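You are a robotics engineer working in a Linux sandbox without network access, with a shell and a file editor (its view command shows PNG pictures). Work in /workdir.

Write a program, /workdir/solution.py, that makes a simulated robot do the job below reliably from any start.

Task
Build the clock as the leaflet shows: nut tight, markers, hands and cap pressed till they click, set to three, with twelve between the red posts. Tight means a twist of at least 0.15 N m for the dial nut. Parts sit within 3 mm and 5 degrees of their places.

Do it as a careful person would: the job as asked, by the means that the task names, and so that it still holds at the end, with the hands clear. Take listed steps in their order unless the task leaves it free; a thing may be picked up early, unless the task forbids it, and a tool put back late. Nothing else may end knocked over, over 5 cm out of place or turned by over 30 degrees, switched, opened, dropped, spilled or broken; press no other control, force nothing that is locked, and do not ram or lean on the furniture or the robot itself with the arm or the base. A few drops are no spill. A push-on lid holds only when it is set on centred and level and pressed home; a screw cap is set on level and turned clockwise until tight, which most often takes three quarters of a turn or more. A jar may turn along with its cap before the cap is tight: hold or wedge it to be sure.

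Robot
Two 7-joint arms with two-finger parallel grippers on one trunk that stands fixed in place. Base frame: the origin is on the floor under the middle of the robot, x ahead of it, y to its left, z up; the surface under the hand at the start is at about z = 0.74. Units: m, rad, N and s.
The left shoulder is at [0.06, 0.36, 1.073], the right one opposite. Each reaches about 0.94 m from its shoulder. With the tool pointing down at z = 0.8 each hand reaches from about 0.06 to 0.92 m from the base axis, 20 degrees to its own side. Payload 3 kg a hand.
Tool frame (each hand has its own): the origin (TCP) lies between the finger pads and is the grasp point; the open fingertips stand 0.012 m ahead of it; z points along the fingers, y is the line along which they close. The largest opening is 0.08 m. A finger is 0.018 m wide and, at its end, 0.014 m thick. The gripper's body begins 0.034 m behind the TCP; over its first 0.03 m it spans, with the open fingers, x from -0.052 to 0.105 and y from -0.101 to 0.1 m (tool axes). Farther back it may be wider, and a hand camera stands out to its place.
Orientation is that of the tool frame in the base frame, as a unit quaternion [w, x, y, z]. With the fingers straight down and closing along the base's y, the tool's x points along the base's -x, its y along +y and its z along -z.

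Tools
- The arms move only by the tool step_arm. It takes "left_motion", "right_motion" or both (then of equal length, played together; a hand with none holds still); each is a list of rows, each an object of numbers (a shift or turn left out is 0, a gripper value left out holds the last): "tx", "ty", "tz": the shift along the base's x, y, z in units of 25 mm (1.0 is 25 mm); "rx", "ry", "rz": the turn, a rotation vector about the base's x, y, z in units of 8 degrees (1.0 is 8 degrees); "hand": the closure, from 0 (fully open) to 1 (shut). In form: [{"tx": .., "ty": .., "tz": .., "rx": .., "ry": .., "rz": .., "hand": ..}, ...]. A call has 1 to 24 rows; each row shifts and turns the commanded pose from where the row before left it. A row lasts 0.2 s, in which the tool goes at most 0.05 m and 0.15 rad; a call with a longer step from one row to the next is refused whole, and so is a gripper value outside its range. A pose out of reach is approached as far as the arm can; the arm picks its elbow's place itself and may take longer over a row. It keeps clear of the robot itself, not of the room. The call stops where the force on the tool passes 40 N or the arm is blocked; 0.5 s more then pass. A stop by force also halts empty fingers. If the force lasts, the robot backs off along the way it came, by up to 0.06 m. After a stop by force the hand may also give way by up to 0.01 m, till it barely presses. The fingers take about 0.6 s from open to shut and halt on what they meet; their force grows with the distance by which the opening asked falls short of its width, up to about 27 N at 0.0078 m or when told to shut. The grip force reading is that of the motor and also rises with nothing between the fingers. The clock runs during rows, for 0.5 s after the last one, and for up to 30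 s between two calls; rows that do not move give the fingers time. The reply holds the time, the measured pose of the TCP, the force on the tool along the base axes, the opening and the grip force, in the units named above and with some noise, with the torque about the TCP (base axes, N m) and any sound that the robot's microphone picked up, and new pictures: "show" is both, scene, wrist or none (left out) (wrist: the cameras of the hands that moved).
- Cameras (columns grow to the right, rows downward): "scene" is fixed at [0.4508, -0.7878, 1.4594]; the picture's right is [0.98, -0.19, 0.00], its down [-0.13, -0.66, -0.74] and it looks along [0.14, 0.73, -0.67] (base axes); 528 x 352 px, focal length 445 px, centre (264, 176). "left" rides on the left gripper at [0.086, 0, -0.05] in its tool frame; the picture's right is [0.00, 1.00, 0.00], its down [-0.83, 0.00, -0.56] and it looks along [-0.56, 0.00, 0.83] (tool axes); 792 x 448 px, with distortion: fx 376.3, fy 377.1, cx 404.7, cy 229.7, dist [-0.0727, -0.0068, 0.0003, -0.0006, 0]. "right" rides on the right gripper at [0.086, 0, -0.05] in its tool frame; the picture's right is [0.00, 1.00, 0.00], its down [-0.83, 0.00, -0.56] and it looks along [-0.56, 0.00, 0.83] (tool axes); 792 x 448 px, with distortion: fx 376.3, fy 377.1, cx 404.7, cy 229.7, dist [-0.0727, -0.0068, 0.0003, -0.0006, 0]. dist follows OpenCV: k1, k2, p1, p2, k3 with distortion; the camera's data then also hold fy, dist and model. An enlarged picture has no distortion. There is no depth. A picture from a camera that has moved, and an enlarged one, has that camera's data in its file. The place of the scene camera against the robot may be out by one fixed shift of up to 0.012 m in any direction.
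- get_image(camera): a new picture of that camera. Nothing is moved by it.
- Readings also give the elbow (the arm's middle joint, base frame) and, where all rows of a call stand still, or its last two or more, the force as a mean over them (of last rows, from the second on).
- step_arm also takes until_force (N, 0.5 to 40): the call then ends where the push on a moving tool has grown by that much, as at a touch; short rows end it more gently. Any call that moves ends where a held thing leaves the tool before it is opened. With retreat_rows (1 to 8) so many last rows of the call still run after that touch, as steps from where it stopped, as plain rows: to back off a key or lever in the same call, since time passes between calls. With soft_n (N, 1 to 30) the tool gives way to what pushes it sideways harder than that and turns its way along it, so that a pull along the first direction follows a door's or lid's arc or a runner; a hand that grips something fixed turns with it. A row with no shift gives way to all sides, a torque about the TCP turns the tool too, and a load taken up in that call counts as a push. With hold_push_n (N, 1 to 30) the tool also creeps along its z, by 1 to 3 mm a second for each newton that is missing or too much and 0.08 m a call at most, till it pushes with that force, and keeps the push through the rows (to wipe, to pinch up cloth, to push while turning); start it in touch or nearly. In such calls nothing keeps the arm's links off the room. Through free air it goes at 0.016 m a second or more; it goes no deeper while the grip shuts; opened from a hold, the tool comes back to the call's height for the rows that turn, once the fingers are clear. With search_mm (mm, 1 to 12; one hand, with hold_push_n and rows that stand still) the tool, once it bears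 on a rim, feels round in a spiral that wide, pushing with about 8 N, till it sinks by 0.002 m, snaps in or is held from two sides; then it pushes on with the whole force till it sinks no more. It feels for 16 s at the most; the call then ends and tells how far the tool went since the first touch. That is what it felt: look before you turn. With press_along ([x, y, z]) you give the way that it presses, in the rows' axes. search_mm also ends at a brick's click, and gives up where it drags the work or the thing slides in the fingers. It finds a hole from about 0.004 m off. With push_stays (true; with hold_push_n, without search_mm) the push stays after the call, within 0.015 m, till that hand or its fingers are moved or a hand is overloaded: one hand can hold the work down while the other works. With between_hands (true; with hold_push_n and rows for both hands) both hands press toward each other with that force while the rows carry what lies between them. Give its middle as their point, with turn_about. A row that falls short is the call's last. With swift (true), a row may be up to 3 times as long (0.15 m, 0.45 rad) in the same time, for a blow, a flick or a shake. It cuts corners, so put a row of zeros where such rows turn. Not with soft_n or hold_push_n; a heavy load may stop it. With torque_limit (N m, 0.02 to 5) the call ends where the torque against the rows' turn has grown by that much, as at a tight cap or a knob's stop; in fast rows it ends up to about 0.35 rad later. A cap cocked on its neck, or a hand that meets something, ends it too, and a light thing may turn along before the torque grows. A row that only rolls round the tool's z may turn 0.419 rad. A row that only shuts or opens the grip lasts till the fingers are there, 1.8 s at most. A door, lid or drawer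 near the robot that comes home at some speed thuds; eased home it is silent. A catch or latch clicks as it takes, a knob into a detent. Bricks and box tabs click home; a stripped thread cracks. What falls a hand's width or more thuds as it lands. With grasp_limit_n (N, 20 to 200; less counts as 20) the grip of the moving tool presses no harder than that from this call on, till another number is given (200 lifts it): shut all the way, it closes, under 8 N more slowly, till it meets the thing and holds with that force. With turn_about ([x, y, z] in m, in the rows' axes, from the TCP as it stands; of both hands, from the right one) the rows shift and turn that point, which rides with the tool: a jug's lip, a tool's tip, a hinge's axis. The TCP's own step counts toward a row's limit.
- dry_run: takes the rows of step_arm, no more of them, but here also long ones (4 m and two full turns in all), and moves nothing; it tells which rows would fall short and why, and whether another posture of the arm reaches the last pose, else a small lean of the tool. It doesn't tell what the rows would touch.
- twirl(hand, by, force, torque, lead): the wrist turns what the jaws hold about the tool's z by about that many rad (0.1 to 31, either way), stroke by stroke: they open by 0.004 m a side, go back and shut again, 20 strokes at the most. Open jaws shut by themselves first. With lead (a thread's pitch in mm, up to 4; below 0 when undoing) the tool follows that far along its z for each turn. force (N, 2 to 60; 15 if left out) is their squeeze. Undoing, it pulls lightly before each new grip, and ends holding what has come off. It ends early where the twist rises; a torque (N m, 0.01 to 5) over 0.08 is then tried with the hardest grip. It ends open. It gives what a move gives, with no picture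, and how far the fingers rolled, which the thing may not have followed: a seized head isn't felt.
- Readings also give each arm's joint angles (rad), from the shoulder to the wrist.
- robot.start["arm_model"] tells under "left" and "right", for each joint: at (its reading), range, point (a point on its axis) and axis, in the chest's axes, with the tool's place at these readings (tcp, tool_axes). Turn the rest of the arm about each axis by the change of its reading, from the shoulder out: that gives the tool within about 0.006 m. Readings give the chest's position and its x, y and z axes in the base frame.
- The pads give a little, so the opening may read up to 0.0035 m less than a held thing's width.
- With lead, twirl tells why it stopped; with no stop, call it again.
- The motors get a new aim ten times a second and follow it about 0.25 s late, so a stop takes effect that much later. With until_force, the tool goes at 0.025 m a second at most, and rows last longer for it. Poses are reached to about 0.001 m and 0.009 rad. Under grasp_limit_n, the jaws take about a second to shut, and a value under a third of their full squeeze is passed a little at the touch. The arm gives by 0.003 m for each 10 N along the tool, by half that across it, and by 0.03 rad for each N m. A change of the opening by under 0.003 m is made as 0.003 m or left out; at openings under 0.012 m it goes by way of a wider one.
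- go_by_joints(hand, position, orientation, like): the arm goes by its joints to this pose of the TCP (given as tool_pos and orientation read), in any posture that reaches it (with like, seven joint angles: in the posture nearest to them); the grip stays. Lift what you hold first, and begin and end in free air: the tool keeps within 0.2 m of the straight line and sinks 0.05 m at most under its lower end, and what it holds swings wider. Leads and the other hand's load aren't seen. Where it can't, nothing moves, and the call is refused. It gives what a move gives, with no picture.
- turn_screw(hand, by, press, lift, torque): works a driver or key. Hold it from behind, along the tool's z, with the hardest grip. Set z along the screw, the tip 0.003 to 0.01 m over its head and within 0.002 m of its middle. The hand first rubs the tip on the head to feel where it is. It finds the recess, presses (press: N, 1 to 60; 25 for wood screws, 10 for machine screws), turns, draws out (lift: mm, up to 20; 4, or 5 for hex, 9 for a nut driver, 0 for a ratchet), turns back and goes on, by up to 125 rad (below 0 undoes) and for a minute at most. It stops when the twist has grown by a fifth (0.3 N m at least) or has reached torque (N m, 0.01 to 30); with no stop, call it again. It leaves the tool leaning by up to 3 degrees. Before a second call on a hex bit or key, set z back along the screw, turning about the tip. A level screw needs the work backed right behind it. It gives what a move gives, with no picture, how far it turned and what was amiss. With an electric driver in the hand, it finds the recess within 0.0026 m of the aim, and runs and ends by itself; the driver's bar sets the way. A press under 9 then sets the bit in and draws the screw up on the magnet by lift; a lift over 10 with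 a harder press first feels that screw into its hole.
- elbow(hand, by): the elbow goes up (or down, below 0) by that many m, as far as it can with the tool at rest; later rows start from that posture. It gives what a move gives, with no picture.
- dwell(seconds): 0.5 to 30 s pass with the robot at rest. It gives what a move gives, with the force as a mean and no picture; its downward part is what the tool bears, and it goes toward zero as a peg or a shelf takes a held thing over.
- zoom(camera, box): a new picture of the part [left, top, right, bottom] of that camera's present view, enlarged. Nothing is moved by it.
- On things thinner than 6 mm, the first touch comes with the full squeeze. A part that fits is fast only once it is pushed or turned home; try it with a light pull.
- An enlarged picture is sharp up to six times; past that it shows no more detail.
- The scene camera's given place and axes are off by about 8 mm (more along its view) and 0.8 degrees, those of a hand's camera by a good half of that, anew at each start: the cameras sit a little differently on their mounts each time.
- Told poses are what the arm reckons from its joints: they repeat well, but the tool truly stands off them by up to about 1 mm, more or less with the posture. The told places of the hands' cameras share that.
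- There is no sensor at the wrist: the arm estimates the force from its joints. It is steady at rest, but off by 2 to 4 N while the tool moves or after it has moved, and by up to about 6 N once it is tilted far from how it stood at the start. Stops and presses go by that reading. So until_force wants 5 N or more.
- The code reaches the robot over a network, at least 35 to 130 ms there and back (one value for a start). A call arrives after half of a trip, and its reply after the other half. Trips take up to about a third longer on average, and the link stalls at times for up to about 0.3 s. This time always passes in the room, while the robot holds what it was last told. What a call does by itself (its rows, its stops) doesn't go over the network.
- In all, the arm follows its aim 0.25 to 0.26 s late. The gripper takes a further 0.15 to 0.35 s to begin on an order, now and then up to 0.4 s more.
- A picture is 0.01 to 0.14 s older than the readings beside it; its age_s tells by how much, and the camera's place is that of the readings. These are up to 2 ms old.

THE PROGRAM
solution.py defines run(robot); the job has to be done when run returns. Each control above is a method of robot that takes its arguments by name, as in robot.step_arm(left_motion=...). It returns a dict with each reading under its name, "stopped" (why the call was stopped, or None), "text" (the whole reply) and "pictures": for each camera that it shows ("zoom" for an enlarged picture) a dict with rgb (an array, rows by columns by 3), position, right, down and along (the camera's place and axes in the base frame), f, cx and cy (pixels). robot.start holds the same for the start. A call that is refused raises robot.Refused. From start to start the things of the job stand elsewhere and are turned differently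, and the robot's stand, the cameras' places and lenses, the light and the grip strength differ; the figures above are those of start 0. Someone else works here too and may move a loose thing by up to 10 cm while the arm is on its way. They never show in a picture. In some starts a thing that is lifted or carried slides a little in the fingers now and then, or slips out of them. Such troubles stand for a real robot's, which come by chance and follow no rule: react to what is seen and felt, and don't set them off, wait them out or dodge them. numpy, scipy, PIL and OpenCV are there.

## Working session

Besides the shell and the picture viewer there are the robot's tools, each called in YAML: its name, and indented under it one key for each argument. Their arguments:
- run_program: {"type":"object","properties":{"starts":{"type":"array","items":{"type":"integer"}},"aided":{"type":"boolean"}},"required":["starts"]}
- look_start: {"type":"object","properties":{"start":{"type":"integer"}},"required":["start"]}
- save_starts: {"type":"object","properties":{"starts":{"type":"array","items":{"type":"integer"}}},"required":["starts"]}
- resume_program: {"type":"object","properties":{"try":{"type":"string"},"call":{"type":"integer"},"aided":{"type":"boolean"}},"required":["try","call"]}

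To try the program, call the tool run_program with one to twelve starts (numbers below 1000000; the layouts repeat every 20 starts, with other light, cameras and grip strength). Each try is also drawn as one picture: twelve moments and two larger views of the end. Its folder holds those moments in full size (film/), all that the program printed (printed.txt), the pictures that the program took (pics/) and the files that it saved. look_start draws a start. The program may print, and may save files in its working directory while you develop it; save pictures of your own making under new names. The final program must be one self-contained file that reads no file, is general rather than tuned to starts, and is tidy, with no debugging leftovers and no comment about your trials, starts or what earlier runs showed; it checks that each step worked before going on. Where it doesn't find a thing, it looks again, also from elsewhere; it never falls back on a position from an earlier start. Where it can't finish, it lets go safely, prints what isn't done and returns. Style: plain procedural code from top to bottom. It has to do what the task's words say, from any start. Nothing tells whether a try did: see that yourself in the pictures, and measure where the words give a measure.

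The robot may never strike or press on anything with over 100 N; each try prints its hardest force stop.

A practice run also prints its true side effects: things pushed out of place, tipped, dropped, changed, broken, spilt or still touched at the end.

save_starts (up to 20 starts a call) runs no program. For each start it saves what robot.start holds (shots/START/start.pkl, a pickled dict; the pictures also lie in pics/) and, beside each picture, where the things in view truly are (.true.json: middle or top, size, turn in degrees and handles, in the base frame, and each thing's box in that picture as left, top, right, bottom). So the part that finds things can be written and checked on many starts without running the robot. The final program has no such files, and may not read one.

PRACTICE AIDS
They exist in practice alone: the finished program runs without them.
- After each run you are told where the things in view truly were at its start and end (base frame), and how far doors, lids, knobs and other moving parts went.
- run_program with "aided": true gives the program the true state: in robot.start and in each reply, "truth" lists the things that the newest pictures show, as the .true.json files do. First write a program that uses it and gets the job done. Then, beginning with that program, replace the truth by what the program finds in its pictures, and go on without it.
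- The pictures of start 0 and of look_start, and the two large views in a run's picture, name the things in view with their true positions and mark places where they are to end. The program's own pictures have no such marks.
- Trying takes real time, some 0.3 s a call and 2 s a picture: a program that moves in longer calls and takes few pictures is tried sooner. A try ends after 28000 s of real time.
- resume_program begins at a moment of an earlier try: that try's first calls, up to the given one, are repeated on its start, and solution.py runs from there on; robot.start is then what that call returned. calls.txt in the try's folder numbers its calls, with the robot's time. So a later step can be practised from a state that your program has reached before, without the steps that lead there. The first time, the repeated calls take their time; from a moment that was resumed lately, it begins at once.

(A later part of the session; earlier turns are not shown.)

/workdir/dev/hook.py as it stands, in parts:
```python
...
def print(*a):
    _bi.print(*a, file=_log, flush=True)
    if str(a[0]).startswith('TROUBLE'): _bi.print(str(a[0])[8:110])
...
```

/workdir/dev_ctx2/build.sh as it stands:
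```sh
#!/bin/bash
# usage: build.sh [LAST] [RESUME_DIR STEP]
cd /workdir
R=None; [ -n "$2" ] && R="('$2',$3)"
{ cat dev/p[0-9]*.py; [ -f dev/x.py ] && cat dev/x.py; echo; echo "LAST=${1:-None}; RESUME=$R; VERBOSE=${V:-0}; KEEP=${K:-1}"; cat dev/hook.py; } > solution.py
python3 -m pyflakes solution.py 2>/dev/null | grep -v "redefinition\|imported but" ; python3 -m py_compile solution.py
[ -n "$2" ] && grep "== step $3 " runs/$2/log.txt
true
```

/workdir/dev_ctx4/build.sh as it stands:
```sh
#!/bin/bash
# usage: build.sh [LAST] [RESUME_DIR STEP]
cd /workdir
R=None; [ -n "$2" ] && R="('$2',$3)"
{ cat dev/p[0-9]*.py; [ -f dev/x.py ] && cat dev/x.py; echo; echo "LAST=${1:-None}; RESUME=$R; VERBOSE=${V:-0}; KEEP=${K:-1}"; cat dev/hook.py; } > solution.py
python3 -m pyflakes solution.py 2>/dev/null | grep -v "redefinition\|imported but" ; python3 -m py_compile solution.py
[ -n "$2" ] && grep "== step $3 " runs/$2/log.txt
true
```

```bash
cd /workdir/dev; cat p6b_mount.py hook.py build.sh
```

```text
# ---------------------------------------------------------------- keeping track of the clock, whose cradle is loose

def shaft_point(height):
    return place(W.movement, [0, 0, height])


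def hole_point(hour):
    return place(W.panel, hole_places()[hour])


def seat_point(name):
    """Where the middle of a part's foot belongs."""
    return hole_point(W.hour) if PARTS[name].pin else shaft_point(SEATS[name])


def hand_for(point, preferred="left"):
    if W.held is not None:
        return W.held.hand
    return preferred if spare_reach(preferred, pose_at(point + 14 * MM * UP)) > 15 * MM else other(preferred)


def follow_clock(pose, former):
    """Moves all that is known of the clock on the table as one of its parts was seen to have moved."""
    change = upright(np.r_[pose[:2, 3], 0], bearing(pose[:, 0])) @ inverse(upright(np.r_[former[:2, 3], 0], bearing(former[:, 0])))
    W.cradle, W.movement, W.panel = change @ W.cradle, change @ W.movement, change @ W.panel


def measure_dial(view):
    pose = search([view], dial_outline, turned(W.panel, np.arange(-3, 4) * DEG), 8 * MM, 0.7 * MM)[0]
    pose, seen = fit([view], dial_outline, pose, doubts(2 * MM, MM, DEG))
    print("   dial", (pose - W.panel)[:3, 3] * 1000, round(seen, 2))
    if seen < 0.5:
        raise Trouble("the panel is not where it was")
    follow_clock(pose, W.panel)
    W.panel = pose


def measure_shaft(views, covered):
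    outline = partial(shaft_outline, above=covered)
    pose = search(views, outline, [W.movement], 5 * MM, 0.4 * MM)[0]
    pose, seen = fit(views, outline, pose, doubts(MM, 0.3 * MM), 0.6 * MM)
    print("   shaft", (pose - W.movement)[:3, 3] * 1000, round(seen, 2))
    if seen < 0.45:
        raise Trouble("the shaft is not where it was")
    follow_clock(pose, W.movement)


def part_at(hand, name, pointing=None, higher=0.0):
    """Looks whether a part stands on its seat or a few millimetres above it. Returns the pose of its foot, or None."""
    part = PARTS[name]
    outline = partial(round_outline, part)
    for yaw in (0, -60 * DEG):
        travel(hand, pose_at(seat_point(name) + (60 * MM + higher) * UP, yaw))
        if W.panel_seated:
            measure_dial(close_view(hand, seat_point(name), 85 * MM))
        foot = seat_point(name) + higher * UP
        tip = place(upright(foot, pointing or 0.0), [part_size(part), 0, 0])
        view = close_view(hand, [foot, foot + 30 * MM * UP, tip], part.radius + 10 * MM)
        if SEATS.get(name, 1) < SEATS["minute hand"]:
            measure_shaft([view], SEATS[name] + higher + part.height + 2 * MM)
        foot = seat_point(name) + higher * UP
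        poses = [upright(foot + (part.height + up) * UP, pointing or 0.0) for up in np.arange(-1.5 * MM, 5 * MM, 0.4 * MM)]
        pose = search([view], outline, poses, 1.2 * MM, 0.4 * MM, [heading(yaw + np.pi / 2), np.zeros(3)])[0]
        if len(part.blade):
            pose = search([view], outline, turned(pose, np.arange(-180, 180) * DEG), 0, 0.4 * MM)[0]
        pose, seen = fit([view], outline, pose, part_doubts(part, 0.3 * MM, MM), 0.7 * MM)
        print("   sits", (pose[:3, 3] - foot - part.height * UP) * 1000, round(wrap(bearing(pose[:, 0]) - (pointing or 0)) / DEG, 1), round(seen, 2))
        if seen > 0.45 and tint_fits(view, name, pose):
            return pose @ frame(-part.height * UP)
    return None


def already_there(hand, name, pointing=None):
    """Whether an earlier attempt has left the part in its place."""
    there = W.attempt > 0 and W.held is None and part_at(hand, name, pointing) is not None
    W.lost = None if there else W.lost
    return there


# ---------------------------------------------------------------- putting parts on the shaft

def blade_yaw(pointing):
    """The tool's yaw over the clock at which the held hand points this way."""
    hand = W.held.hand
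    yaw = pointing - bearing((TOOL_DOWN @ W.held.pose[:3, :3])[:, 0])
    choices = [wrap(yaw) + turns * 2 * np.pi for turns in (-1, 0, 1)]
    return max(choices, key=lambda choice: spare_roll(hand, pose_at(W.movement[:3, 3], choice)))


def over_shaft(seat, pointing=None):
    """Brings the held part just over the shaft's tip, measuring both. Returns the tool pose that has it on its seat."""
    hand, part, views = W.held.hand, PARTS[W.held.name], []
    yaw = 0.0 if pointing is None else blade_yaw(pointing)
    aside = max((yaw - 50 * DEG, yaw + 50 * DEG), key=lambda look: spare_roll(hand, pose_at(W.movement[:3, 3], look)))
    for look in (aside, yaw):
        beside = 13 * MM * bool(len(part.blade)) * heading(look + np.pi / 2)
        (move if views else travel)(hand, tool_with(shaft_point(SHAFT[-1][1]) + 12 * MM * UP + beside, look))
        tip = place(tool_now(hand) @ W.held.pose, [part_size(part), 0, -part.height])
        views.append(close_view(hand, [shaft_point(seat), held_point(), tip], part.radius + 7 * MM))
        measure_held(views[-1])
    measure_shaft(views, seat)
    yaw = 0.0 if pointing is None else blade_yaw(pointing)
    move(hand, tool_with(shaft_point(SHAFT[-1][1] + 2.5 * MM), yaw), 0.05)
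    return tool_with(shaft_point(seat), yaw)


def slide_on(hand, goal, slack, caught=0.0):
    """Lowers the held part to within some slack of its seat, feeling for the opening if it bears on a rim.
    Otherwise it is lifted off again, unless it is low enough to have been caught."""
    def within(height):
        print("   down", (pose_now(hand) - goal)[:3] * 1000)
        return W.clicks or pose_now(hand)[2] < goal[2] + height

    touch_down(hand, goal[2] - 2.5 * MM, step=1.5 * MM)
    if within(slack):
        return
    push(hand, 8, search_mm=2.5)
    if not within(slack):
        touch_down(hand, goal[2] - 2.5 * MM, step=1.5 * MM)
    if within(max(slack, caught)):
        return
    rise(hand)
    W.held.spoiled = W.attempt % 2 == 1
    raise Trouble(f"the {W.held.name} does not go on")


def press_with_fingers(hand, name, force):
    """Presses on a part's top with the fingertips, which stand to both sides of the shaft if it goes through."""
    part = PARTS[name]
    pose = pose_at(seat_point(name) + (part.height + FINGERTIP) * UP)
    set_jaws(hand, 6 * MM if len(part.blade) else 3 * part.bore)
    travel(hand, raised(pose, 8 * MM))
    touch_down(hand, pose[2] - 3 * MM)
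    push(hand, force)
    print("   top press", (pose_now(hand) - pose)[:3] * 1000, W.clicks)
    lift(hand, 30 * MM)


def fit_washer(name):
    hand = hand_for(shaft_point(SHAFT[-1][1]))
    if not already_there(hand, name):
        fetch(name, hand)
        slide_on(hand, over_shaft(SEATS[name]), 4 * MM)
        let_go()
    for _ in range(2):
        pose = part_at(hand, name)
        if pose is not None and pose[2, 3] < seat_point(name)[2] + 2.5 * MM:
            return
        press_with_fingers(hand, name, 6)
    W.lost = seat_point(name)
    raise Trouble(f"the {name} does not lie flat in its place")


def nut_is_tight(hand):
    """Whether a short further turn meets a twist well over the one asked for."""
    width = 2 * PARTS["dial nut"].radius
    if spare_roll(hand, W.aim[hand] - np.r_[0, 0, 0, 30 * DEG, 0, 0]) < 0:
        move(hand, W.aim[hand] + np.r_[0, 0, 0, 45 * DEG, 0, 0])
    gripped, start = grip(hand, width), W.aim[hand].copy()
    stopped = play({hand: [start - np.r_[0, 0, 0, angle, 0, 0] for angle in np.arange(3, 16, 3) * DEG]}, torque_limit=NUT_TWIST)
    print("   twist", round((pose_now(hand) - start)[3] / DEG, 1), bool(stopped))
    set_jaws(hand, width + 10 * MM)
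    return gripped and stopped is not None and "torque" in stopped


def tighten_nut():
    hand, name = hand_for(shaft_point(SHAFT[-1][1])), "dial nut"
    part = PARTS[name]
    pose = (part_at(hand, name, higher=4 * MM) if W.attempt and W.held is None else None)
    pose = part_at(hand, name) if pose is None and W.attempt and W.held is None else pose
    if pose is None:
        fetch(name, hand)
        slide_on(hand, over_shaft(SEATS[name]), 8.2 * MM, 13 * MM)
        slid, W.held = W.held.pose[2, 3] > FINGERTIP - part.grip + 2 * MM, None
        if slid:
            set_jaws(hand, 2 * part.radius + 10 * MM)
            lift(hand, 30 * MM)
            pose = part_at(hand, name, higher=4 * MM)
    if pose is not None:
        set_jaws(hand, 2 * part.radius + 10 * MM)
        move(hand, grip_pose(part, frame(part.height * UP) @ pose, W.aim[hand][3]), 0.03)
    W.lost = None
    for _ in range(6):
        stopped = note(W.robot.twirl(hand=hand, by=31, force=15, torque=NUT_TWIST, lead=NUT_PITCH / MM))["stopped"]
        follow_wrist(hand)
        if stopped and nut_is_tight(hand):
            break
    else:
        raise Trouble("the dial nut does not come tight")
    lift(hand, 30 * MM)
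    pose = part_at(hand, name)
    if pose is None or pose[2, 3] > seat_point(name)[2] + 2 * MM:
        raise Trouble("the dial nut is not down on its washer")


def click_home(hand, name, pointing=None):
    """Presses the held part home, and then with the fingertips if no click was heard."""
    if W.held is not None:
        push(hand, 20)
        print("   pushed", W.clicks)
        let_go()
    for force in (28, 34):
        if W.clicks:
            return
        if part_at(hand, name, pointing) is None:
            W.lost = seat_point(name)
            raise Trouble(f"the {name} is not in its place")
        press_with_fingers(hand, name, force)
    if not W.clicks:
        raise Trouble(f"the {name} does not click")


def pointing_to(hour):
    return bearing(W.cradle[:, 0]) - hour * np.pi / 6


def set_hand(hand, name, hour):
    """Checks where a mounted hand points, and turns it by its hub if it is off. Returns whether it was right."""
    part = PARTS[name]
    for attempt in range(4):
        pose = part_at(hand, name, pointing_to(hour))
        if pose is None:
            break
        error = wrap(pointing_to(hour) - bearing(pose[:, 0]))
        if abs(error) < 2.5 * DEG:
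            return attempt == 0
        yaws = yaw_choices(hand, pose[:3, 3], bearing(pose[:, 0]) + np.array([0, np.pi]))
        yaw = max(yaws, key=lambda yaw: min(spare_roll(hand, pose_at(pose[:3, 3], yaw + by)) for by in (0, error)))
        goal = grip_pose(part, frame((part.height + MM) * UP) @ pose, yaw)
        set_jaws(hand, 2 * part.radius + 8 * MM)
        travel(hand, raised(goal, 30 * MM))
        touch_down(hand, goal[2], step=3 * MM)
        grip(hand, 2 * part.radius)
        play(lines({hand: W.aim[hand] + np.r_[0, 0, 0, error, 0, 0]}, 0.03), torque_limit=0.25)
        set_jaws(hand, 2 * part.radius + 8 * MM)
        lift(hand, 30 * MM)
    raise Trouble(f"the {name} does not point as it should")


def fit_hand(name, preferred, hour):
    hand = hand_for(shaft_point(SHAFT[-1][1]), preferred)
    if not already_there(hand, name, pointing_to(hour)):
        fetch(name, hand, pointing_to(hour))
        slide_on(hand, over_shaft(SEATS[name], pointing_to(hour)), 3 * MM)
    click_home(hand, name, pointing_to(hour))
    set_hand(hand, name, hour)


def fit_cap():
    hand, name = hand_for(shaft_point(SHAFT[-1][1])), "cap"
    if not already_there(hand, name):
        fetch(name, hand)
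        slide_on(hand, over_shaft(SEATS[name]), 2.2 * MM)
    click_home(hand, name)


# ---------------------------------------------------------------- the markers

def over_hole(hour):
    """Brings the held marker just over its hole, measuring both. Returns the tool pose that has it on its seat."""
    hand, part = W.held.hand, PARTS[W.held.name]
    travel(hand, tool_with(hole_point(hour) + 60 * MM * UP, 0.0))
    view = close_view(hand, hole_point(hour), 70 * MM)
    hide_part(view, part, view.tool @ W.held.pose, 3 * MM)
    measure_dial(view)
    move(hand, tool_with(hole_point(hour) + (part.pin + 10 * MM) * UP, 0.0))
    view = close_view(hand, [hole_point(hour), held_point()], 14 * MM)
    measure_held(view)
    outline = partial(hole_outline, hole_kind(hour))
    hole = search([view], outline, [upright(hole_point(hour))], 2 * MM, 0.3 * MM)[0]
    hole, seen = fit([view], outline, hole, doubts(MM, 0.3 * MM), 0.6 * MM)
    print("   hole", hour, (hole[:3, 3] - hole_point(hour)) * 1000, round(seen, 2))
    middle = (hole[:3, 3] + hole_point(hour)) / 2 if seen > 0.45 else hole_point(hour)
    move(hand, tool_with(middle + (part.pin + 2 * MM) * UP, 0.0), 0.03)
    return tool_with(middle, 0.0)


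def set_marker(name):
    """Sets a marker into one of the empty holes of its size, the farthest first: those may need the right hand."""
    if W.attempt == 0:
        empty = [hour for hour in range(12) if hole_kind(hour) == name and hour not in W.filled]
        W.hour = max(empty, key=lambda hour: apart(hole_point(hour), shoulder("left")))
    hand = hand_for(hole_point(W.hour))
    if not already_there(hand, name):
        fetch(name, hand)
        slide_on(hand, over_hole(W.hour), 3.5 * MM)
    click_home(hand, name)
    W.filled.add(W.hour)


# ================= DEV HOOK =================
import pickle as _pk, os as _os, time as _time, traceback as _tb, builtins as _bi, re as _re
_log = open('log.txt', 'w')
np.set_printoptions(suppress=True, precision=2, linewidth=200)
def print(*a):
    _bi.print(*a, file=_log, flush=True)
    if str(a[0]).startswith('TROUBLE'): _bi.print(str(a[0])[8:110])
class _Rob:
    def __init__(s, r): s.r = r; s.n = 0; s.ey = 0; s.h = 'left'; s.start = r.start; s.Refused = r.Refused
    def __getattr__(s, name):
        f = getattr(s.r, name)
        def g(**k):
            s.n += 1
            rep = f(**k)
            if name != 'zoom':
                h = k.get('hand') or ('left' if 'left_motion' in k else 'right' if 'right_motion' in k else getattr(s, 'h', 'left')); s.h = h
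                opts = {a: b for a, b in k.items() if not a.endswith('_motion')}
                s.ey = max(s.ey, rep['left_elbow'][1]); opts = {a: b for a, b in opts.items() if a not in ('hand', 'position', 'orientation', 'like')}
                if name == 'go_by_joints': opts = np.array(rep[h + '_joint angles'])
                rows = k.get(h + '_motion', [])
                extra = _re.sub(r'stops so far: \d+, the hardest at \d+ N', '', ' '.join(l for l in rep['text'].split('\n') if not _re.match(r'(left_|right_|time|chest|\w+ joints allow)', l)))
                hs = HANDS if 'left_motion' in k and 'right_motion' in k or name == 'dwell' and getattr(W, 'two', 0) else [h]
                if name != 'dwell' or VERBOSE: print(f"  #{s.n} t{rep['time']:.0f} {name} {len(rows)}{rows[0] if len(rows)==1 and 'hand' in rows[0] else ''} {opts if len(opts) else ''}", *[f"{h[0]} {np.array(rep[h+'_tool_pos'])*1000} F{np.round(rep[h+'_contact_force'],0)} w{rep[h+'_grip_width']*1000:.1f}" for h in hs], extra[:400])
            return rep
        return g
_fit, _cv, _wv, _pics = fit, close_view, wide_view, []
def _flush():
    while _pics:
        n, v = _pics.pop(0)
        im = np.clip(np.exp(v.shade) - 16, 0, 255).astype('u1')[..., ::-1].copy()
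        im[v.clear == 0] = im[v.clear == 0] * 0.75 + 20
        for k, (o, p, seen) in enumerate(list(v.marks.values())[-14:]):
            for q in traced(v, o, p)[1]:
                if np.abs(q).max() < 5000: cv2.circle(im, (int(q[0] * 16), int(q[1] * 16)), 20, (255, 255, 0) if seen > .6 else (0, 0, 255), -1, cv2.LINE_AA, 4)
            if k < 4: cv2.putText(im, f'{seen:.2f}', (5, 60 + 25 * k), 0, .8, (0, 255, 255), 2)
        cv2.putText(im, f'#{n}', (5, 28), 0, 1, (0, 255, 0), 2)
        cv2.imwrite(f'v{n:04d}.jpg', im)
        if KEEP:
            u = SimpleNamespace(**vars(v)); u.rgb = cv2.imencode('.png', np.clip(np.exp(v.shade) - 15.5, 0, 255).astype('u1'))[1]; u.clear = cv2.imencode('.png', v.clear)[1]
            u.fields = {}; u.marks = {k: m[1:] for k, m in v.marks.items()}; del u.shade; _pk.dump(u, open(f'v{n:04d}.pkl', 'wb'))
def fit(views, outline, pose, doubt, reach=MM, in_view=0.5):
    p, seen = _fit(views, outline, pose, doubt, reach, in_view)
    for v in views:
        if hasattr(v, 'marks'): v.marks[(getattr(getattr(outline, 'func', outline), '__name__', '').replace('case', 'movement'), *np.round(p[:2, 3] * 40))] = (outline, p, seen)
    return p, seen
def _keep(v):
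    if len(_pics) > 6: keep = _pics[-5:]; del _pics[-5:]; _flush(); _pics.extend(keep)
    v.marks = {}; _pics.append((W.robot.n, v)); return v
def close_view(*a, **k): return _keep(_cv(*a, **k))
def wide_view(*a, **k): return _keep(_wv(*a, **k))
def _save(i):
    d = {k: v for k, v in vars(W).items() if k != 'robot'}
    d['views'] = [SimpleNamespace(**{**vars(v), 'fields': {}, 'marks': {}, 'shade': v.shade.astype('f2')}) for v in W.views[-6:]]
    _pk.dump((W.robot.n, d), open(f'ck{i}.pkl', 'wb'))
def run(robot):
    rob = _Rob(robot); first = 0; t0 = _time.time()
    if RESUME:
        first = RESUME[1]; rob.n, d = _pk.load(open(f'/workdir/runs/{RESUME[0]}/ck{first}.pkl', 'rb')); vars(W).update(d); W.robot = rob
        for v in W.views: v.shade = v.shade.astype('f4')
    else:
        begin(rob)
    try:
        for i, (name, step) in list(enumerate(STEPS))[first:LAST]:
            if not W.settled: rest()
            _save(i); print(f'== step {i} {name} call {rob.n} real {_time.time()-t0:.0f} elbow y {rob.ey:.2f}'); rob.ey = 0
            if not persist(name, step): _bi.print('GAVE UP', name); break
        rest(); _save(i + 1); print(f'== step {i+1} end call {rob.n}')
    except Exception:
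        print(_tb.format_exc()[-900:]); _bi.print('FAILED')
    _flush()
#!/bin/bash
# usage: build.sh [LAST] [RESUME_DIR STEP]
cd /workdir
R=None; [ -n "$2" ] && R="('$2',$3)"
{ cat $(ls dev/p[0-9]*.py | LC_ALL=C sort); [ -f dev/x.py ] && cat dev/x.py; echo; echo "LAST=${1:-None}; RESUME=$R; VERBOSE=${V:-0}; KEEP=${K:-1}"; cat dev/hook.py; } > solution.py
python3 -m pyflakes solution.py 2>/dev/null | grep -v "redefinition\|imported but" ; python3 -m py_compile solution.py
[ -n "$2" ] && grep "== step $3 " runs/$2/log.txt
true
```

```bash
cd /workdir/dev; cat p5_movement.py p7_panel.py; sed -n 366,376p p1_base.py; cat s.sh st.sh m.py th.py ed.py
```

```text
# ---------------------------------------------------------------- the movement

def cradle_guesses(hand):
    if W.cradle is not None:
        yield W.cradle
    for view in look_around(hand):
        rough = find_cradle(view)
        if rough is not None:
            yield rough


def measure_cradle(hand):
    """Takes a close look at the cradle, and looks around for it if it is not where it was. What it bears moves with it."""
    for rough in cradle_guesses(hand):
        travel(hand, viewpoint(hand, rough[:3, 3] + 30 * MM * UP, 0.27, 0.0, 15 * DEG))
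        view = close_view(hand, place(rough, [(x, y, SEAT) for x in (-0.1, 0.1) for y in (-0.1, 0.1)]), 20 * MM)
        start = upright(np.r_[rough[:2, 3], W.table], bearing(rough[:, 0]))
        pose = search([view], cradle_outline, turned(start, np.arange(-4, 5) * DEG), 8 * MM, MM)[0]
        pose, seen = fit([view], cradle_outline, pose, doubts(2 * MM, 0.3 * MM, 2 * DEG), 1.5 * MM)
        print("   cradle", pose[:3, 3] * 1000, round(bearing(pose[:, 0]) / DEG, 1), round(seen, 2))
        if seen > 0.5:
            W.cradle = pose
            W.movement = pose @ frame(POCKET_FLOOR * UP)
            W.panel = pose @ frame((SEAT + PANEL_THICKNESS) * UP)
            return
    raise Trouble("the cradle was not found")


def measure_movement(hand, rough):
    """The movement's pose from two sides, or None."""
    views = []
    for yaw in (-45, 45):
        travel(hand, viewpoint(hand, rough[:3, 3] + 20 * MM * UP, 0.2, yaw * DEG, 5 * DEG))
        views.append(close_view(hand, rough[:3, 3] + 20 * MM * UP, 60 * MM))
    pose, seen = fit_movement(views, rough)
    print("   movement", pose[:3, 3] * 1000, turn_vector(pose[:3, :3]) / DEG, round(seen, 2))
    return pose if seen > 0.65 else None


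def take_movement(hand, pose):
    """Grips the movement by its bush; the jaws close along its lean, which sets it upright."""
    lean, yaw = lean_of(pose), bearing(pose[:, 0])
    yaws = bearing(pose[:, 2]) + np.array([-90, 90]) * DEG if lean > 4 * DEG else np.arange(0, 360, 15) * DEG
    change = bearing(W.cradle[:, 0]) - yaw
    options = [(max(abs(first), abs(second)), first) for first in yaw_choices(hand, pose[:3, 3], yaws)
               for second in yaw_choices(hand, W.cradle[:3, 3], [first + change])]
    if not options:
        raise Trouble("the wrist cannot turn the movement to the notch")
    tips = CASE_HEIGHT + 6 * MM + 18 * MM * np.tan(lean)
    goal = pose_at(place(pose, [0, 0, tips + 4 * MM]) + (FINGERTIP - 4 * MM) * UP, min(options)[1])
    set_jaws(hand, 26 * MM)
    travel(hand, raised(goal, 45 * MM))
    view = close_view(hand, pose[:3, 3] + 20 * MM * UP, 50 * MM)
    seen = fit([view], movement_outline, pose, doubts(2 * MM), 2 * MM)[1]
    if seen < 0.55 or touch_down(hand, goal[2], step=3 * MM) or not grip(hand, 2 * SHAFT[0][0]):
        raise Trouble("the movement could not be gripped")
    hold(hand, "movement", upright(goal[:3] - (tips + FINGERTIP) * UP, yaw))
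    move(hand, raised(goal, 30 * MM), 0.05)
    rise(hand)


def measure_held_movement():
    """Measures again how the movement sits in the jaws."""
    hand, held = W.held.hand, W.held.pose
    view = close_view(hand, place(tool_now(hand) @ held, [0, 0, 20 * MM]), 50 * MM)
    poses = turned(view.tool @ held, np.arange(-12, 13, 3) * DEG)
    pose = search([view], movement_outline, poses, 8 * MM, MM, view.tool[:3, [0, 2]].T)[0]
    pose, seen = fit([view], movement_outline, pose, doubts(2 * MM, 3 * MM, 5 * DEG, 4 * DEG), 2 * MM)
    change = inverse(view.tool @ held) @ pose
    print("   held movement", change[:3, 3] * 1000, turn_vector(change[:3, :3]) / DEG, round(seen, 2))
    if seen > 0.5:
        W.held.pose = inverse(view.tool) @ pose


def tool_for(goal):
    """The tool pose that brings the held thing to this pose."""
    hand = W.held.hand
    pose = tool_pose(goal @ inverse(W.held.pose), 0.0)
    choices = yaw_choices(hand, pose[:3], [pose[3]])
    pose[3] = min(choices, key=lambda yaw: abs(yaw - W.aim[hand][3])) if choices else pose[3]
    return pose


def locate_movement(hand):
    for view in look_around(hand):
        for rough in find_movements(view):
            pose = measure_movement(hand, rough)
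            if pose is not None:
                return pose
    raise Trouble("the movement was not found")


def in_pocket(pose):
    off = inverse(W.movement) @ pose
    return np.linalg.norm(off[:3, 3]) < 2.5 * MM and np.linalg.norm(turn_vector(off[:3, :3])) < 4 * DEG


def lower_movement():
    """Lays the held movement into the cradle's pocket, with its hanger in the notch on the red side."""
    hand = W.held.hand
    measure_held_movement()
    travel(hand, raised(tool_for(W.movement), 40 * MM))
    view = close_view(hand, place(W.cradle, [(x, y, SEAT) for x in (-0.1, 0.1) for y in (-0.1, 0.1)]), 20 * MM)
    corners = [(x, y, z) for x in (-32 * MM, 50 * MM) for y in (-32 * MM, 32 * MM) for z in (0, CASE_HEIGHT)]
    hide(view, place(view.tool @ W.held.pose, corners))
    pose = search([view], cradle_outline, [W.cradle], 4 * MM, MM)[0]
    pose, seen = fit([view], cradle_outline, pose, doubts(MM, yaw=DEG), 1.5 * MM)
    print("   cradle again", (pose - W.cradle)[:3, 3] * 1000, round(seen, 2))
    if seen < 0.55 or apart(pose[:3, 3], W.cradle[:3, 3]) > 2 * MM:
        raise Trouble("the cradle is not where it was")
    measure_held_movement()
    goal = tool_for(W.movement)
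    move(hand, raised(goal, 9 * MM), 0.1)
    touch_down(hand, goal[2] - 4 * MM)
    print("   movement down", (pose_now(hand) - goal)[:3] * 1000)
    let_go()


def seat_movement():
    hand = "right"
    if W.cradle is None:
        measure_cradle(hand)
    pose = locate_movement(hand) if W.held is None else None
    for _ in range(3):
        if W.held is None:
            if in_pocket(pose):
                W.lost = None
                return
            take_movement(hand, pose)
        lower_movement()
        pose = measure_movement(hand, W.movement)
        if pose is None:
            raise Trouble("the movement is not in the cradle")
    raise Trouble("the movement does not sit in its pocket")


# ---------------------------------------------------------------- the panel
# It is too wide for one pair of jaws and too low to be pinched by its faces, so it is carried between the
# shut left fingers and the two open right fingers, which lean so that their tips reach under its edges.

def square(pose):
    """The same square thing with its x axis toward the side that faces most nearly forward."""
    yaw = bearing(pose[:, 0])
    return pose @ upright((0, 0, 0), wrap(yaw, np.pi / 2) - yaw)


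def measure_panel(hand, rough):
    travel(hand, viewpoint(hand, rough[:3, 3], 0.24, 0.0, 15 * DEG))
    view = close_view(hand, place(rough, hole_places()), 35 * MM)
    pose = search([view], panel_outline, turned(rough, np.arange(-8, 9) * DEG), 16 * MM, MM)[0]
    pose = fit([view], panel_outline, pose, doubts(4 * MM, 8 * MM, 3 * DEG, 4 * DEG), 4 * MM)[0]
    pose, seen = fit([view], panel_outline, pose, doubts(2 * MM, MM, 2 * DEG, 0.5 * DEG))
    print("   panel", pose[:3, 3] * 1000, turn_vector(pose[:3, :3]) / DEG, round(seen, 2))
    return pose if seen > 0.6 else None


def locate_panel():
    for view in look_around("right"):
        rough = find_panel(view, W.table + PANEL_ON_BLOCK)
        panel = None if rough is None else measure_panel("right", rough)
        if panel is not None:
            return square(panel)
    raise Trouble("the panel was not found")


def panel_grips(panel):
    """For each hand, the tool pose at which its fingers just touch the panel's lower edge."""
    grips = {}
    for hand, x in (("left", -38 * MM), ("right", -12 * MM)):
        edge = place(panel, [x, SIDE[hand] * PANEL_HALF, -PANEL_THICKNESS])
        if hand == "left":
            pose = pose_at(edge, azimuth(hand, edge) - 170 * DEG, 22 * DEG)
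            touch = [8.5 * MM, 12 * MM, 9 * MM]
        else:
            pose = pose_at(edge, bearing(panel[:, 0]) + 90 * DEG, -10 * DEG)
            touch = [-9 * MM, 0, 7 * MM]
        pose[:3] -= tool_frame(pose)[:3, :3] @ touch
        grips[hand] = pose
    return grips


def shifted(pose, shift):
    return pose + np.r_[shift, 0, 0, 0]


def drag_panel(panel, shift):
    """Slides the panel on what bears it with the two right fingertips. Returns its new pose."""
    hand = "right"
    start = pose_at(panel[:3, 3] + FINGERTIP * UP)
    set_jaws(hand, 24 * MM)
    travel(hand, raised(start, 8 * MM))
    touch_down(hand, start[2] - 6 * MM, 8)
    push(hand, 10, 1.0)
    play(lines({hand: shifted(W.aim[hand], shift)}, 0.02), hold_push_n=10)
    lift(hand, 40 * MM)
    moved = measure_panel(hand, frame(shift) @ panel)
    return locate_panel() if moved is None else square(moved)


def panel_in_hands(guess):
    """The pose of the panel between the hands, as the left camera sees it."""
    view = close_view("left", place(guess, hole_places()), 20 * MM)
    pose = search([view], panel_outline, turned(guess, np.arange(-4, 5) * DEG), 8 * MM, 0.5 * MM)[0]
    pose, seen = fit([view], panel_outline, pose, doubts(2 * MM, 3 * MM, 2 * DEG, 1.5 * DEG), 1.5 * MM)
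    print("   carried", pose[:3, 3] * 1000, (pose - guess)[:3, 3] * 1000, turn_vector(pose[:3, :3]) / DEG, round(seen, 2))
    if seen < 0.4:
        raise Trouble("the panel is not between the hands")
    return pose


def carry(panel, goal, speed):
    """Moves both hands as one, so that the panel goes from one pose to another. Returns where it then is."""
    change = np.r_[goal[:3, 3] - panel[:3, 3], turn_vector(goal[:3, :3] @ panel[:3, :3].T)]
    steps = int(np.ceil(max(1, (np.linalg.norm(change[:3]) + 0.15 * np.linalg.norm(change[3:])) / (0.2 * speed))))
    moves = [frame(panel[:3, 3] + share * change[:3], turn(share * change[3:]) @ panel[:3, :3]) @ inverse(panel)
             for share in np.arange(1, steps + 1) / steps]
    stopped = play({hand: [tool_pose(step @ tool_frame(W.aim[hand]), W.aim[hand][3]) for step in moves] for hand in HANDS})
    if stopped:
        raise Trouble(f"carrying the panel was stopped: {stopped}")
    return panel_in_hands(goal)


def across():
    """The level direction from the left hand to the right one."""
    return unit(np.r_[(W.aim["right"] - W.aim["left"])[:2], 0])


def close_hands(by, speed):
    play(lines({hand: shifted(W.aim[hand], SIDE[hand] * by * across()) for hand in HANDS}, speed))


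def clasp_panel(panel):
    """Brings a hand to either side of the panel and presses them together."""
    grips, gap = panel_grips(panel), 7 * MM
    print("   spare", [(round(spare_reach(h, grips[h]), 3), round(spare_roll(h, grips[h]) / DEG)) for h in HANDS])
    inward = unit(np.r_[(grips["right"] - grips["left"])[:2], 0])
    wide = {hand: shifted(grips[hand], -SIDE[hand] * gap * inward) for hand in HANDS}
    set_jaws("left", 0)
    set_jaws("right", FULL_OPENING)
    travel("right", raised(wide["right"], 0.1))
    cross("left", shifted(wide["left"], [-0.08, 0.12, 0.1]))
    move("left", raised(wide["left"], 0.1))
    move_hands({hand: raised(wide[hand], 20 * MM) for hand in HANDS}, 0.1)
    if apart(panel_in_hands(panel)[:3, 3], panel[:3, 3]) > 5 * MM or any(touch_down(hand, wide[hand][2], 8, 2 * MM) for hand in HANDS):
        raise Trouble("the hands do not come down beside the panel")
    rest()
    free = {hand: reading(hand, "contact_force") for hand in HANDS}
    close_hands(gap, 0.02)
    for _ in range(16):
        rest()
        squeeze = [-SIDE[hand] * (reading(hand, "contact_force") - free[hand]) @ inward for hand in HANDS]
        if np.mean(squeeze) > 15:
            print("   squeeze", np.array(squeeze), _)
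            return
        close_hands(0.8 * MM, 0.02)
    raise Trouble("the hands do not close on the panel")


def carry_panel(panel):
    """Lifts the clasped panel over the shaft and lowers it down the bush, trying a little to each side if it bears on it."""
    def over(height, aside=np.zeros(3)):
        return upright(shaft_point(height + PANEL_THICKNESS) + aside, bearing(square(W.cradle)[:, 0]))

    panel, bush = panel_in_hands(panel), SHAFT[0][1]
    high = over(SHAFT[-1][1] + 15 * MM)
    panel = carry(panel, frame((high[2, 3] - panel[2, 3]) * UP) @ panel, 0.03)
    panel = carry(panel, high, 0.06)
    panel = carry(panel, over(SHAFT[-1][1] + 3 * MM), 0.015)
    for aside in [np.zeros(3), *(0.8 * MM * heading(np.arange(6) * np.pi / 3))]:
        panel = carry(panel, over(bush + 2 * MM, aside), 0.015)
        panel = carry(panel, over(bush - 3 * MM, aside), 0.015)
        if panel[2, 3] < over(bush - 1.5 * MM)[2, 3]:
            panel = carry(panel, over(27 * MM), 0.015)
            carry(panel, over(22 * MM), 0.015)
            return


def seat_panel():
    views = []
    for yaw in (-45, 45):
        travel("left", viewpoint("left", shaft_point(40 * MM), 0.17, yaw * DEG, 0.0))
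        views.append(close_view("left", shaft_point(40 * MM), 30 * MM))
    measure_shaft(views, 27 * MM)
    panel = locate_panel()
    if apart(panel[:3, 3], W.movement[:3, 3]) > 12 * MM:
        for _ in range(2):
            short = 22 * MM - spare_reach("left", panel_grips(panel)["left"])
            shift = min(0.75 * short, 42 * MM - W.dragged)
            if shift > 4 * MM:
                moved = drag_panel(panel, shift * panel[:3, :3] @ np.array([-1, 1, 0]))
                W.dragged, panel = W.dragged + np.abs(moved - panel)[:2, 3].max(), moved
        try:
            W.two = True
            clasp_panel(panel)
            carry_panel(panel)
        finally:
            close_hands(-10 * MM, 0.01)
            W.aim = {hand: pose_now(hand) for hand in HANDS}
            move_hands({hand: raised(W.aim[hand], max(0.0, W.table + 0.17 - W.aim[hand][2])) for hand in HANDS}, 0.1)
            W.two = False
        W.views.clear()
        panel = measure_panel("right", W.panel)
    for _ in range(4):
        if panel is None:
            break
        if abs(panel[2, 3] - W.panel[2, 3]) < 1.5 * MM and lean_of(panel) < 1.2 * DEG and apart(panel[:3, 3], W.cradle[:3, 3]) < 3 * MM:
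            W.panel_seated = True
            return
        panel = drag_panel(panel, np.r_[(W.cradle - panel)[:2, 3], 0])
    raise Trouble("the panel does not lie in the cradle")
def viewpoint(hand, target, distance, yaw=0.0, pitch=0.0):
    """The tool pose that has the target in the middle of the hand's picture."""
    pose = pose_at(np.zeros(3), yaw, pitch)
    pose[:3] = target - place(tool_frame(pose) @ W.mount[hand], [0, 0, distance])
    return pose


def begin(robot):
    W.robot, W.reply, W.settled, W.clicks, W.table, W.dragged = robot, robot.start, False, 0, TABLE_Z, 0.0
    W.cradle = W.movement = W.panel = W.held = W.lost = None
    W.views, W.failed_grips, W.homes, W.filled, W.panel_seated = [], [], {}, set(), False
#!/bin/bash
# summary of a run's log, one line per step; s.sh RUN [first step [last step]]
grep -v "^  #" /workdir/runs/$1/log.txt | cut -c1-150 | sed 's/  */ /g; s/\[ /[/g; s/ \]/]/g' | awk -v a=${2:-0} -v b=${3:-99} '/^==/{on=($3>=a&&$3<=b); if(on)printf "\n%s:",$0;next}on{printf "%s;",$0}' | cut -c1-${C:-1000}; echo
st () 
{ 
    awk -v a="== step $2 " -v b="== step $(( $2 + 1 )) " 'index($0,a){on=1} index($0,b){on=0} on' runs/026_start$1/log.txt
}
import sys,cv2,numpy as np,glob
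# m.py RUN cols width n1 n2 ... (a-b ranges)
run=sys.argv[1]; cols=int(sys.argv[2]); w=int(sys.argv[3]); fs=[]
allf=sorted(glob.glob(f'/workdir/runs/{run}/v*.jpg'))
for a in sys.argv[4:]:
    lo,hi=(a.split('-')+[a])[:2]
    fs+=[f for f in allf if int(lo)<=int(f[-8:-4])<=int(hi)]
h=int(w*.5657); ims=[cv2.resize(cv2.imread(f),(w,h),interpolation=cv2.INTER_AREA) for f in fs]
while len(ims)%cols: ims.append(0*ims[0])
cv2.imwrite('/workdir/tmp/a.png',np.vstack([np.hstack(ims[i:i+cols]) for i in range(0,len(ims),cols)]))
exec(open('dev/data.py').read())
import main,re
def views_of(run):
    steps=[(int(m.group(2)),m.group(1)) for m in re.finditer(r'== step \d+ (.*?) call (\d+)',open(f'runs/{run}/log.txt').read())]
    for f in sorted(glob.glob(f'runs/{run}/v*.pkl')):
        n=int(f[-8:-4]); name=re.sub(r' \d+$','',[s for c,s in steps if c<n][-1]); yield n,name,f
def loadv(f):
    v=pickle.load(open(f,'rb')); v.rgb=cv2.imdecode(v.rgb,1); v.clear=cv2.imdecode(v.clear,0); v.shade=np.log(v.rgb.astype(np.float32)+16); return v
def remask(v,width):
    v.clear[:]=1; half,margin=width/2,1.5*MM
    for side in (-1, 1):
        for sections in (((0.012, 0, 0.014), (-0.006, 0, 0.014)), ((-0.006, 0.005, 0.014), (-0.03, 0.013, 0.03))):
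            hide(v, place(v.tool, [(x * (0.0095 + margin), side * (half + y), z + margin) for x in (-1, 1) for z, inner, outer in sections for y in (inner - margin/4, outer + margin)]))
def held_views(run):
    for n,name,f in views_of(run):
        if name not in PARTS: continue
        v=pickle.load(open(f,'rb'))
        for k,(p,seen) in v.marks.items():
            q=inverse(v.tool)@p
            if k[0]=='round_outline' and np.linalg.norm(q[:3,3])<14*MM:
                v=loadv(f); remask(v,2*PARTS[name].radius-1.5*MM); yield n,name,v,q
def sub(path, old, new, count=1):
    path='/workdir/dev/'+path; s=open(path).read()
    assert old in s, (path, old[:60])
    open(path,'w').write(s.replace(old,new,count))
def between(path, a, b, new):
    path='/workdir/dev/'+path; s=open(path).read(); i=s.index(a); j=s.index(b,i+1) if b else len(s)
    open(path,'w').write(s[:i]+new+s[j:])
```

```bash
cd /workdir; ls runs | tail -15; ls runs/026_start21 | grep -v "^v0\|^ck\|^v1" ; ls runs/026_start21/film; df -h /workdir | tail -1; nproc; for s in 21 22 24 25 27 28 32; do echo "--- $s"; C=420 dev/s.sh 026_start$s 19 21 | cut -d: -f2-; done
```

```text
024_start6
024_start9
025_start26
025_start3
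025_start9
026_start21
026_start22
026_start24
026_start25
026_start27
026_start28
026_start30
026_start31
026_start32
026_start33
calls.txt
film
film.png
log.txt
pics
printed.txt
solution.py
00_0s.png
01_40s.png
02_80s.png
03_135s.png
04_194s.png
05_268s.png
06_372s.png
07_512s.png
08_771s.png
09_950s.png
10_1111s.png
11_1288s.png
/dev/vda        252G   15G   67G  18% /
2
--- 21

 part hour hand [409.18 -339.02 758.52] 0.8; grip [-0.02 -0.01 5.18] -87 False; held -0.12 [-0.08 0.15 5.19] 0.66; held -0.04 [-0.1 0.16 5.19] 0.69; shaft [-0.54 -0.18 -0.18] 0.84; down [-0.1 0.62 0.6]; pushed 1; dial [0.09 0.46 1.21] 0.9; shaft [-0.28 0.01 -0.01] 0.93; sits [-0.02 -0.19 -0.95] -1.1 0.46;
 part minute hand [617.61 260.77 757.52] 0.85; grip [0.43 -0.01 4.98] 90 False; held 0.32 [0.59 0.13 5.] 0.86; held 0.17 [0.67 0.19 5.] 0.89; shaft [0.41 -0.39 -0.03] 0.78; down [-0.03 -0.21 -0.41]; pushed 1; dial [0.02 0.3 -1.04] 0.97; sits [-0.02 -0.23 -1.61] -0.1 0.77;
 plan left 15 40; grip [-3.74 0.01 5.41] 15 False; set down 40 [0.1 -0.07 0.68]; stray cap [392.07 20.9 804.46] [391.72 20.9 803.51] 2 -46 0.84 True; part cap [392.55 20.82 807.67] 0.99; grip [0.06 -0. 4.73] 0 False; held -0.63 [-0.25 0.02 4.74] 0.93; held -0.32 [-0.41 0.02 4.74] 1.0; shaft [-0.77 0.63 -0.14] 0.33;TROUBLE cap: the shaft is not where it was; cradle [481.8 

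--- 22

 part hour hand [463.13 -364.15 757.57] 0.92; grip [0.24 -0.02 5.13] 40 False; held -1.27 [-0.39 -0.21 5.14] 0.63; held -0.64 [-0.71 -0.22 5.15] 0.66; shaft [-0.02 -0.66 -0.14] 0.88; down [0.65 0.4 0.31]; pushed 0; dial [-0.03 0.1 0.93] 0.89; shaft [-0.4 -0.24 -0.02] 0.86; sits [0.33 0.07 1.05] -0.4 0.77; top press [0.85 0.37 -0.64] 1; dial [0.6 0.27 0.06] 0.91; sha
 part minute hand [686.59 209. 756.51] 0.87; grip [-0.29 0. 4.89] 87 False; held 0.24 [-0.17 0.03 4.89] 0.81; held 0.06 [-0.14 0.05 4.9] 0.86; shaft [0.31 -0.05 -0.] 1.0; down [0.57 0.1 -0.45]; pushed 0; dial [0.26 -0.11 -0.72] 0.92; sits [0.07 0. 0.09] 0.2 0.79; top press [0.45 -0.73 -0.44] 1; dial [0.36 0.19 -0.06] 0.95; sits [0.05 -0.09 -1.4] -0.9 0.85;
 part cap [609.27 96.57 755.82] 0.67; grip [0.08 0. 5.48] -90 False; held -0.98 [-0.42 -0.02 5.49] 1.0; held -0.52 [-0.68 -0. 5.5] 0.93; shaft [-1.2 0.13 -0.29] 0.72; down [0.77 0.14 -1.55]; pushed 1;

--- 24

 part hour hand [533.75 -262.91 756.28] 0.89; grip [-0.11 -0.01 4.92] -90 False; held -0.47 [-0.35 -0.07 4.91] 0.66; held -0.18 [-0.44 -0.09 4.89] 0.65; shaft [0.42 -0.68 -0.06] 0.79; down [0.47 0.41 -0.11]; pushed 1; dial [-0.41 0.89 -1.72] 0.98; shaft [0.22 -0.28 -0.01] 0.96; sits [0.14 -0.01 -0.29] -0.3 0.74;
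 part minute hand [712.33 265.24 758.33] 0.86; grip [-0.41 0. 5.18] -36 False; held 0.04 [-0.39 -0.14 5.18] 0.66; held 0.02 [-0.38 -0.17 5.18] 0.66; shaft [4.5 1.71 -0.] 0.76; down [-0.24 0.43 14.4]; down [-4.04 -3.47 2.4]; down [-4.04 -3.47 2.4]; pushed 1; dial [-4.86 -2.11 1.71] 0.98; sits [0.22 -0.27 1.58] 0.1 0.72;
 plan left 60 30; grip [-4.58 -0.01 5.68] 60 False; set down 30 [-0.49 -0.19 -1.59]; stray cap [605.01 60.8 805.37] [604.14 60.44 804.7] 177 -87 0.61 True; stray cap [600. 95. 757.12] [596.06 91.93 759.78] 94 -9 0.58 True; stray cap [606. 117. 757.12] [601.12 125.43 763.53] 109 -99 0.26 False; stray cap [628. 113. 757.12] [633.47 115.9 756.33] 90 77 0.29 False;TROUBLE cap

--- 25

 part hour hand [502.46 -386.46 757.05] 0.89; grip [0.06 0.02 5.05] -88 False; held -0.84 [-0.36 -0.09 5.04] 0.68; held -0.42 [-0.57 -0.08 5.03] 0.67; shaft [-0.37 0.04 -0.05] 0.8; down [0.19 0.38 -0.25]; pushed 1; dial [-0.35 0.59 1.04] 0.97; shaft [-0.08 -0.71 -0.01] 0.86; sits [0.23 0.03 -0.38] 0.9 0.77;
 part minute hand [723.67 222.92 755.87] 0.82; grip [0.1 -0.01 5.23] -89 False; held -0.49 [-0.15 0.27 5.23] 0.68; held -0.24 [-0.27 0.29 5.24] 0.67; shaft [1.21 -0.31 -0.02] 0.54; down [0.26 -0.2 10.85]; down [-1.84 0.1 -1.35]; down [-1.84 0.1 -1.35]; pushed 0; dial [-0.15 0.81 -1.23] 0.95; sits [0.07 -0.7 -1.43] -0.0 0.75;
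 part cap [655.37 107.27 755.91] 0.91; grip [-0.05 -0.01 5.39] -75 False; held -0.55 [-0.33 0.01 5.4] 0.74; held -0.46 [-0.56 0.22 5.4] 0.85; shaft [-1. -0.57 -0.09] 0.35;TROUBLE cap: the shaft is not where it was; cradle [679.76 -62.82 739.75] -170.5 0.65; held -0.3 [-0.71 0.26 5.41] 0.88; held -0.13 [-0.77 0.29 5.41] 0.88; shaft [0.27 -0.51 -0.3] 0.44;TROUBLE cap: the s

--- 27

 part hour hand [465.29 -379.69 758.05] 0.93; grip [0.5 -0. 5.75] 13 False; held 0.18 [0.59 -0.35 5.67] 0.87; held 0.21 [0.69 -0.4 5.59] 0.85; shaft [2.7 -0.05 -0.06] 0.8; down [0.52 0.21 0.89]; pushed 1; dial [-1.47 0.19 1.31] 0.95; shaft [0.99 -0.27 -0.03] 0.82; sits [0.02 0.01 -0.46] -0.2 0.75;
 part minute hand [677.19 175.04 757.43] 0.68; part minute hand [677.79 175.06 757.61] 0.83; grip [-0.33 -0.02 4.49] -90 False; held -0.15 [-0.41 0.4 4.51] 0.7; held -0.07 [-0.44 0.45 4.52] 0.7; shaft [-0.67 0.01 -0.] 0.8; down [-0.07 0.1 -0.14]; pushed 0; dial [-1.04 0.27 -1.15] 0.98; sits [-0.12 -0.29 1.32] -165.0 0.64; top press [1.17 -0.83 -1.92] 1; dial [0. 
 plan left 45 40;TROUBLE cap: a move was stopped: stopped in row 6 (left hand): the force on the tool passed its limit at 40 N (the readings are from after the stop); ; cradle [564.92 -120. 740.39] 4.0 0.75; dial [-0.14 0.61 -0.49] 0.98; sits [-0.01 -0.42 -1.63] 0.0 0.25; dial [0.78 0.14 -0.18] 0.99; sits [0.66 0.48 -2.03] 0.0 0.24; part cap [627.5 49.77 756.28] 1.0; gri

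--- 28

 part hour hand [519.46 -447.11 757.59] 0.85; grip [-0. -0.01 5.11] -83 False; held -0.84 [-0.42 -0.07 5.12] 0.66; held -0.42 [-0.63 -0.08 5.14] 0.67; shaft [-0.39 -0.39 -0.13] 0.81; down [0.17 0.46 0.81]; pushed 0; dial [-0.22 0.18 -0.29] 0.98; shaft [0.07 -0.21 -0.02] 0.82; sits [0.12 0.04 1.17] 0.4 0.82; top press [0.31 0.32 -0.16] 1; dial [0.33 0.56 -0.19] 0.98;
 part minute hand [730.71 175.21 758.01] 0.88; grip [-0.12 0. 4.69] 90 False; held -0.03 [-0.13 0.2 4.71] 0.9; held -0.11 [-0.19 0.26 4.72] 0.82; shaft [1.15 -0.22 -0.01] 1.0; down [0.13 0.19 1.32]; pushed 0; dial [-0.04 0.54 0.47] 0.96; sits [-0.15 -0.05 1.9] 0.1 0.56; top press [0.46 -0.95 0.54] 1; dial [0.12 -0.11 0.09] 0.98; sits [0.06 -0.15 0.28] -0.8 0.79;
 part cap [660.98 59.71 757.64] 0.93; grip [-0.45 -0.01 4.46] -75 False; held -0.55 [-0.73 0.16 4.48] 0.96; held -0.31 [-0.88 0.25 4.5] 0.93; shaft [0.18 -0.11 0.41] 0.92; down [0.13 -0.29 0.65]; pushed 1;

--- 32

 part hour hand [450.05 -390.04 757.45] 0.9; grip [-0.04 0.01 4.85] -90 False; held 0.08 [0.01 0.05 4.86] 0.67; held 0.03 [0.02 0.04 4.86] 0.66; shaft [1.66 -0.87 0.] 0.75; down [0.42 0.29 -0.03]; pushed 0; dial [-0.11 0.76 -0.59] 0.97; shaft [-0.56 -0.45 -0.03] 0.89; sits [0.18 0.25 1.21] -0.3 0.8; top press [0.56 0.13 -0.87] 1; dial [0.57 0.58 -0.1] 0.97; shaft 
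 part minute hand [682.18 156.73 758.33] 0.81; grip [-0.17 -0.01 5.07] -94 False; held -0.47 [-0.4 0.28 5.07] 0.74; held -0.23 [-0.52 0.25 5.06] 0.79; shaft [0.59 0.27 -0.18] 0.89; down [0.57 -0.13 11.76]; down [-1.73 0.37 0.86]; down [-1.73 0.37 0.86]; pushed 1; dial [-2.82 0.19 0.71] 0.91; sits [0.09 -0.21 -0.27] 0.6 0.75;
 part cap [603.97 47.06 758.57] 0.82; grip [-0.35 0.01 4.63] -90 False; held -0.86 [-0.78 -0. 4.64] 0.79; held -0.62 [-1.09 0.25 4.65] 0.97; shaft [0.76 0.14 -0.52] 0.63; down [0.12 -0.22 0.28]; pushed 1;
```

```bash
cd /workdir; python3 - <<'E'
import cv2,numpy as np
im=cv2.imread('runs/026_start21/film.png'); print(im.shape)
ims=[]
for s in (21,22,24,25,27,28,32,31):
    im=cv2.imread(f'runs/026_start{s}/film.png'); h,w=im.shape[:2]
    ims.append(im)
cv2.imwrite('tmp/a.png',ims[0])
E
```

```text
(1000, 1280, 3)
```

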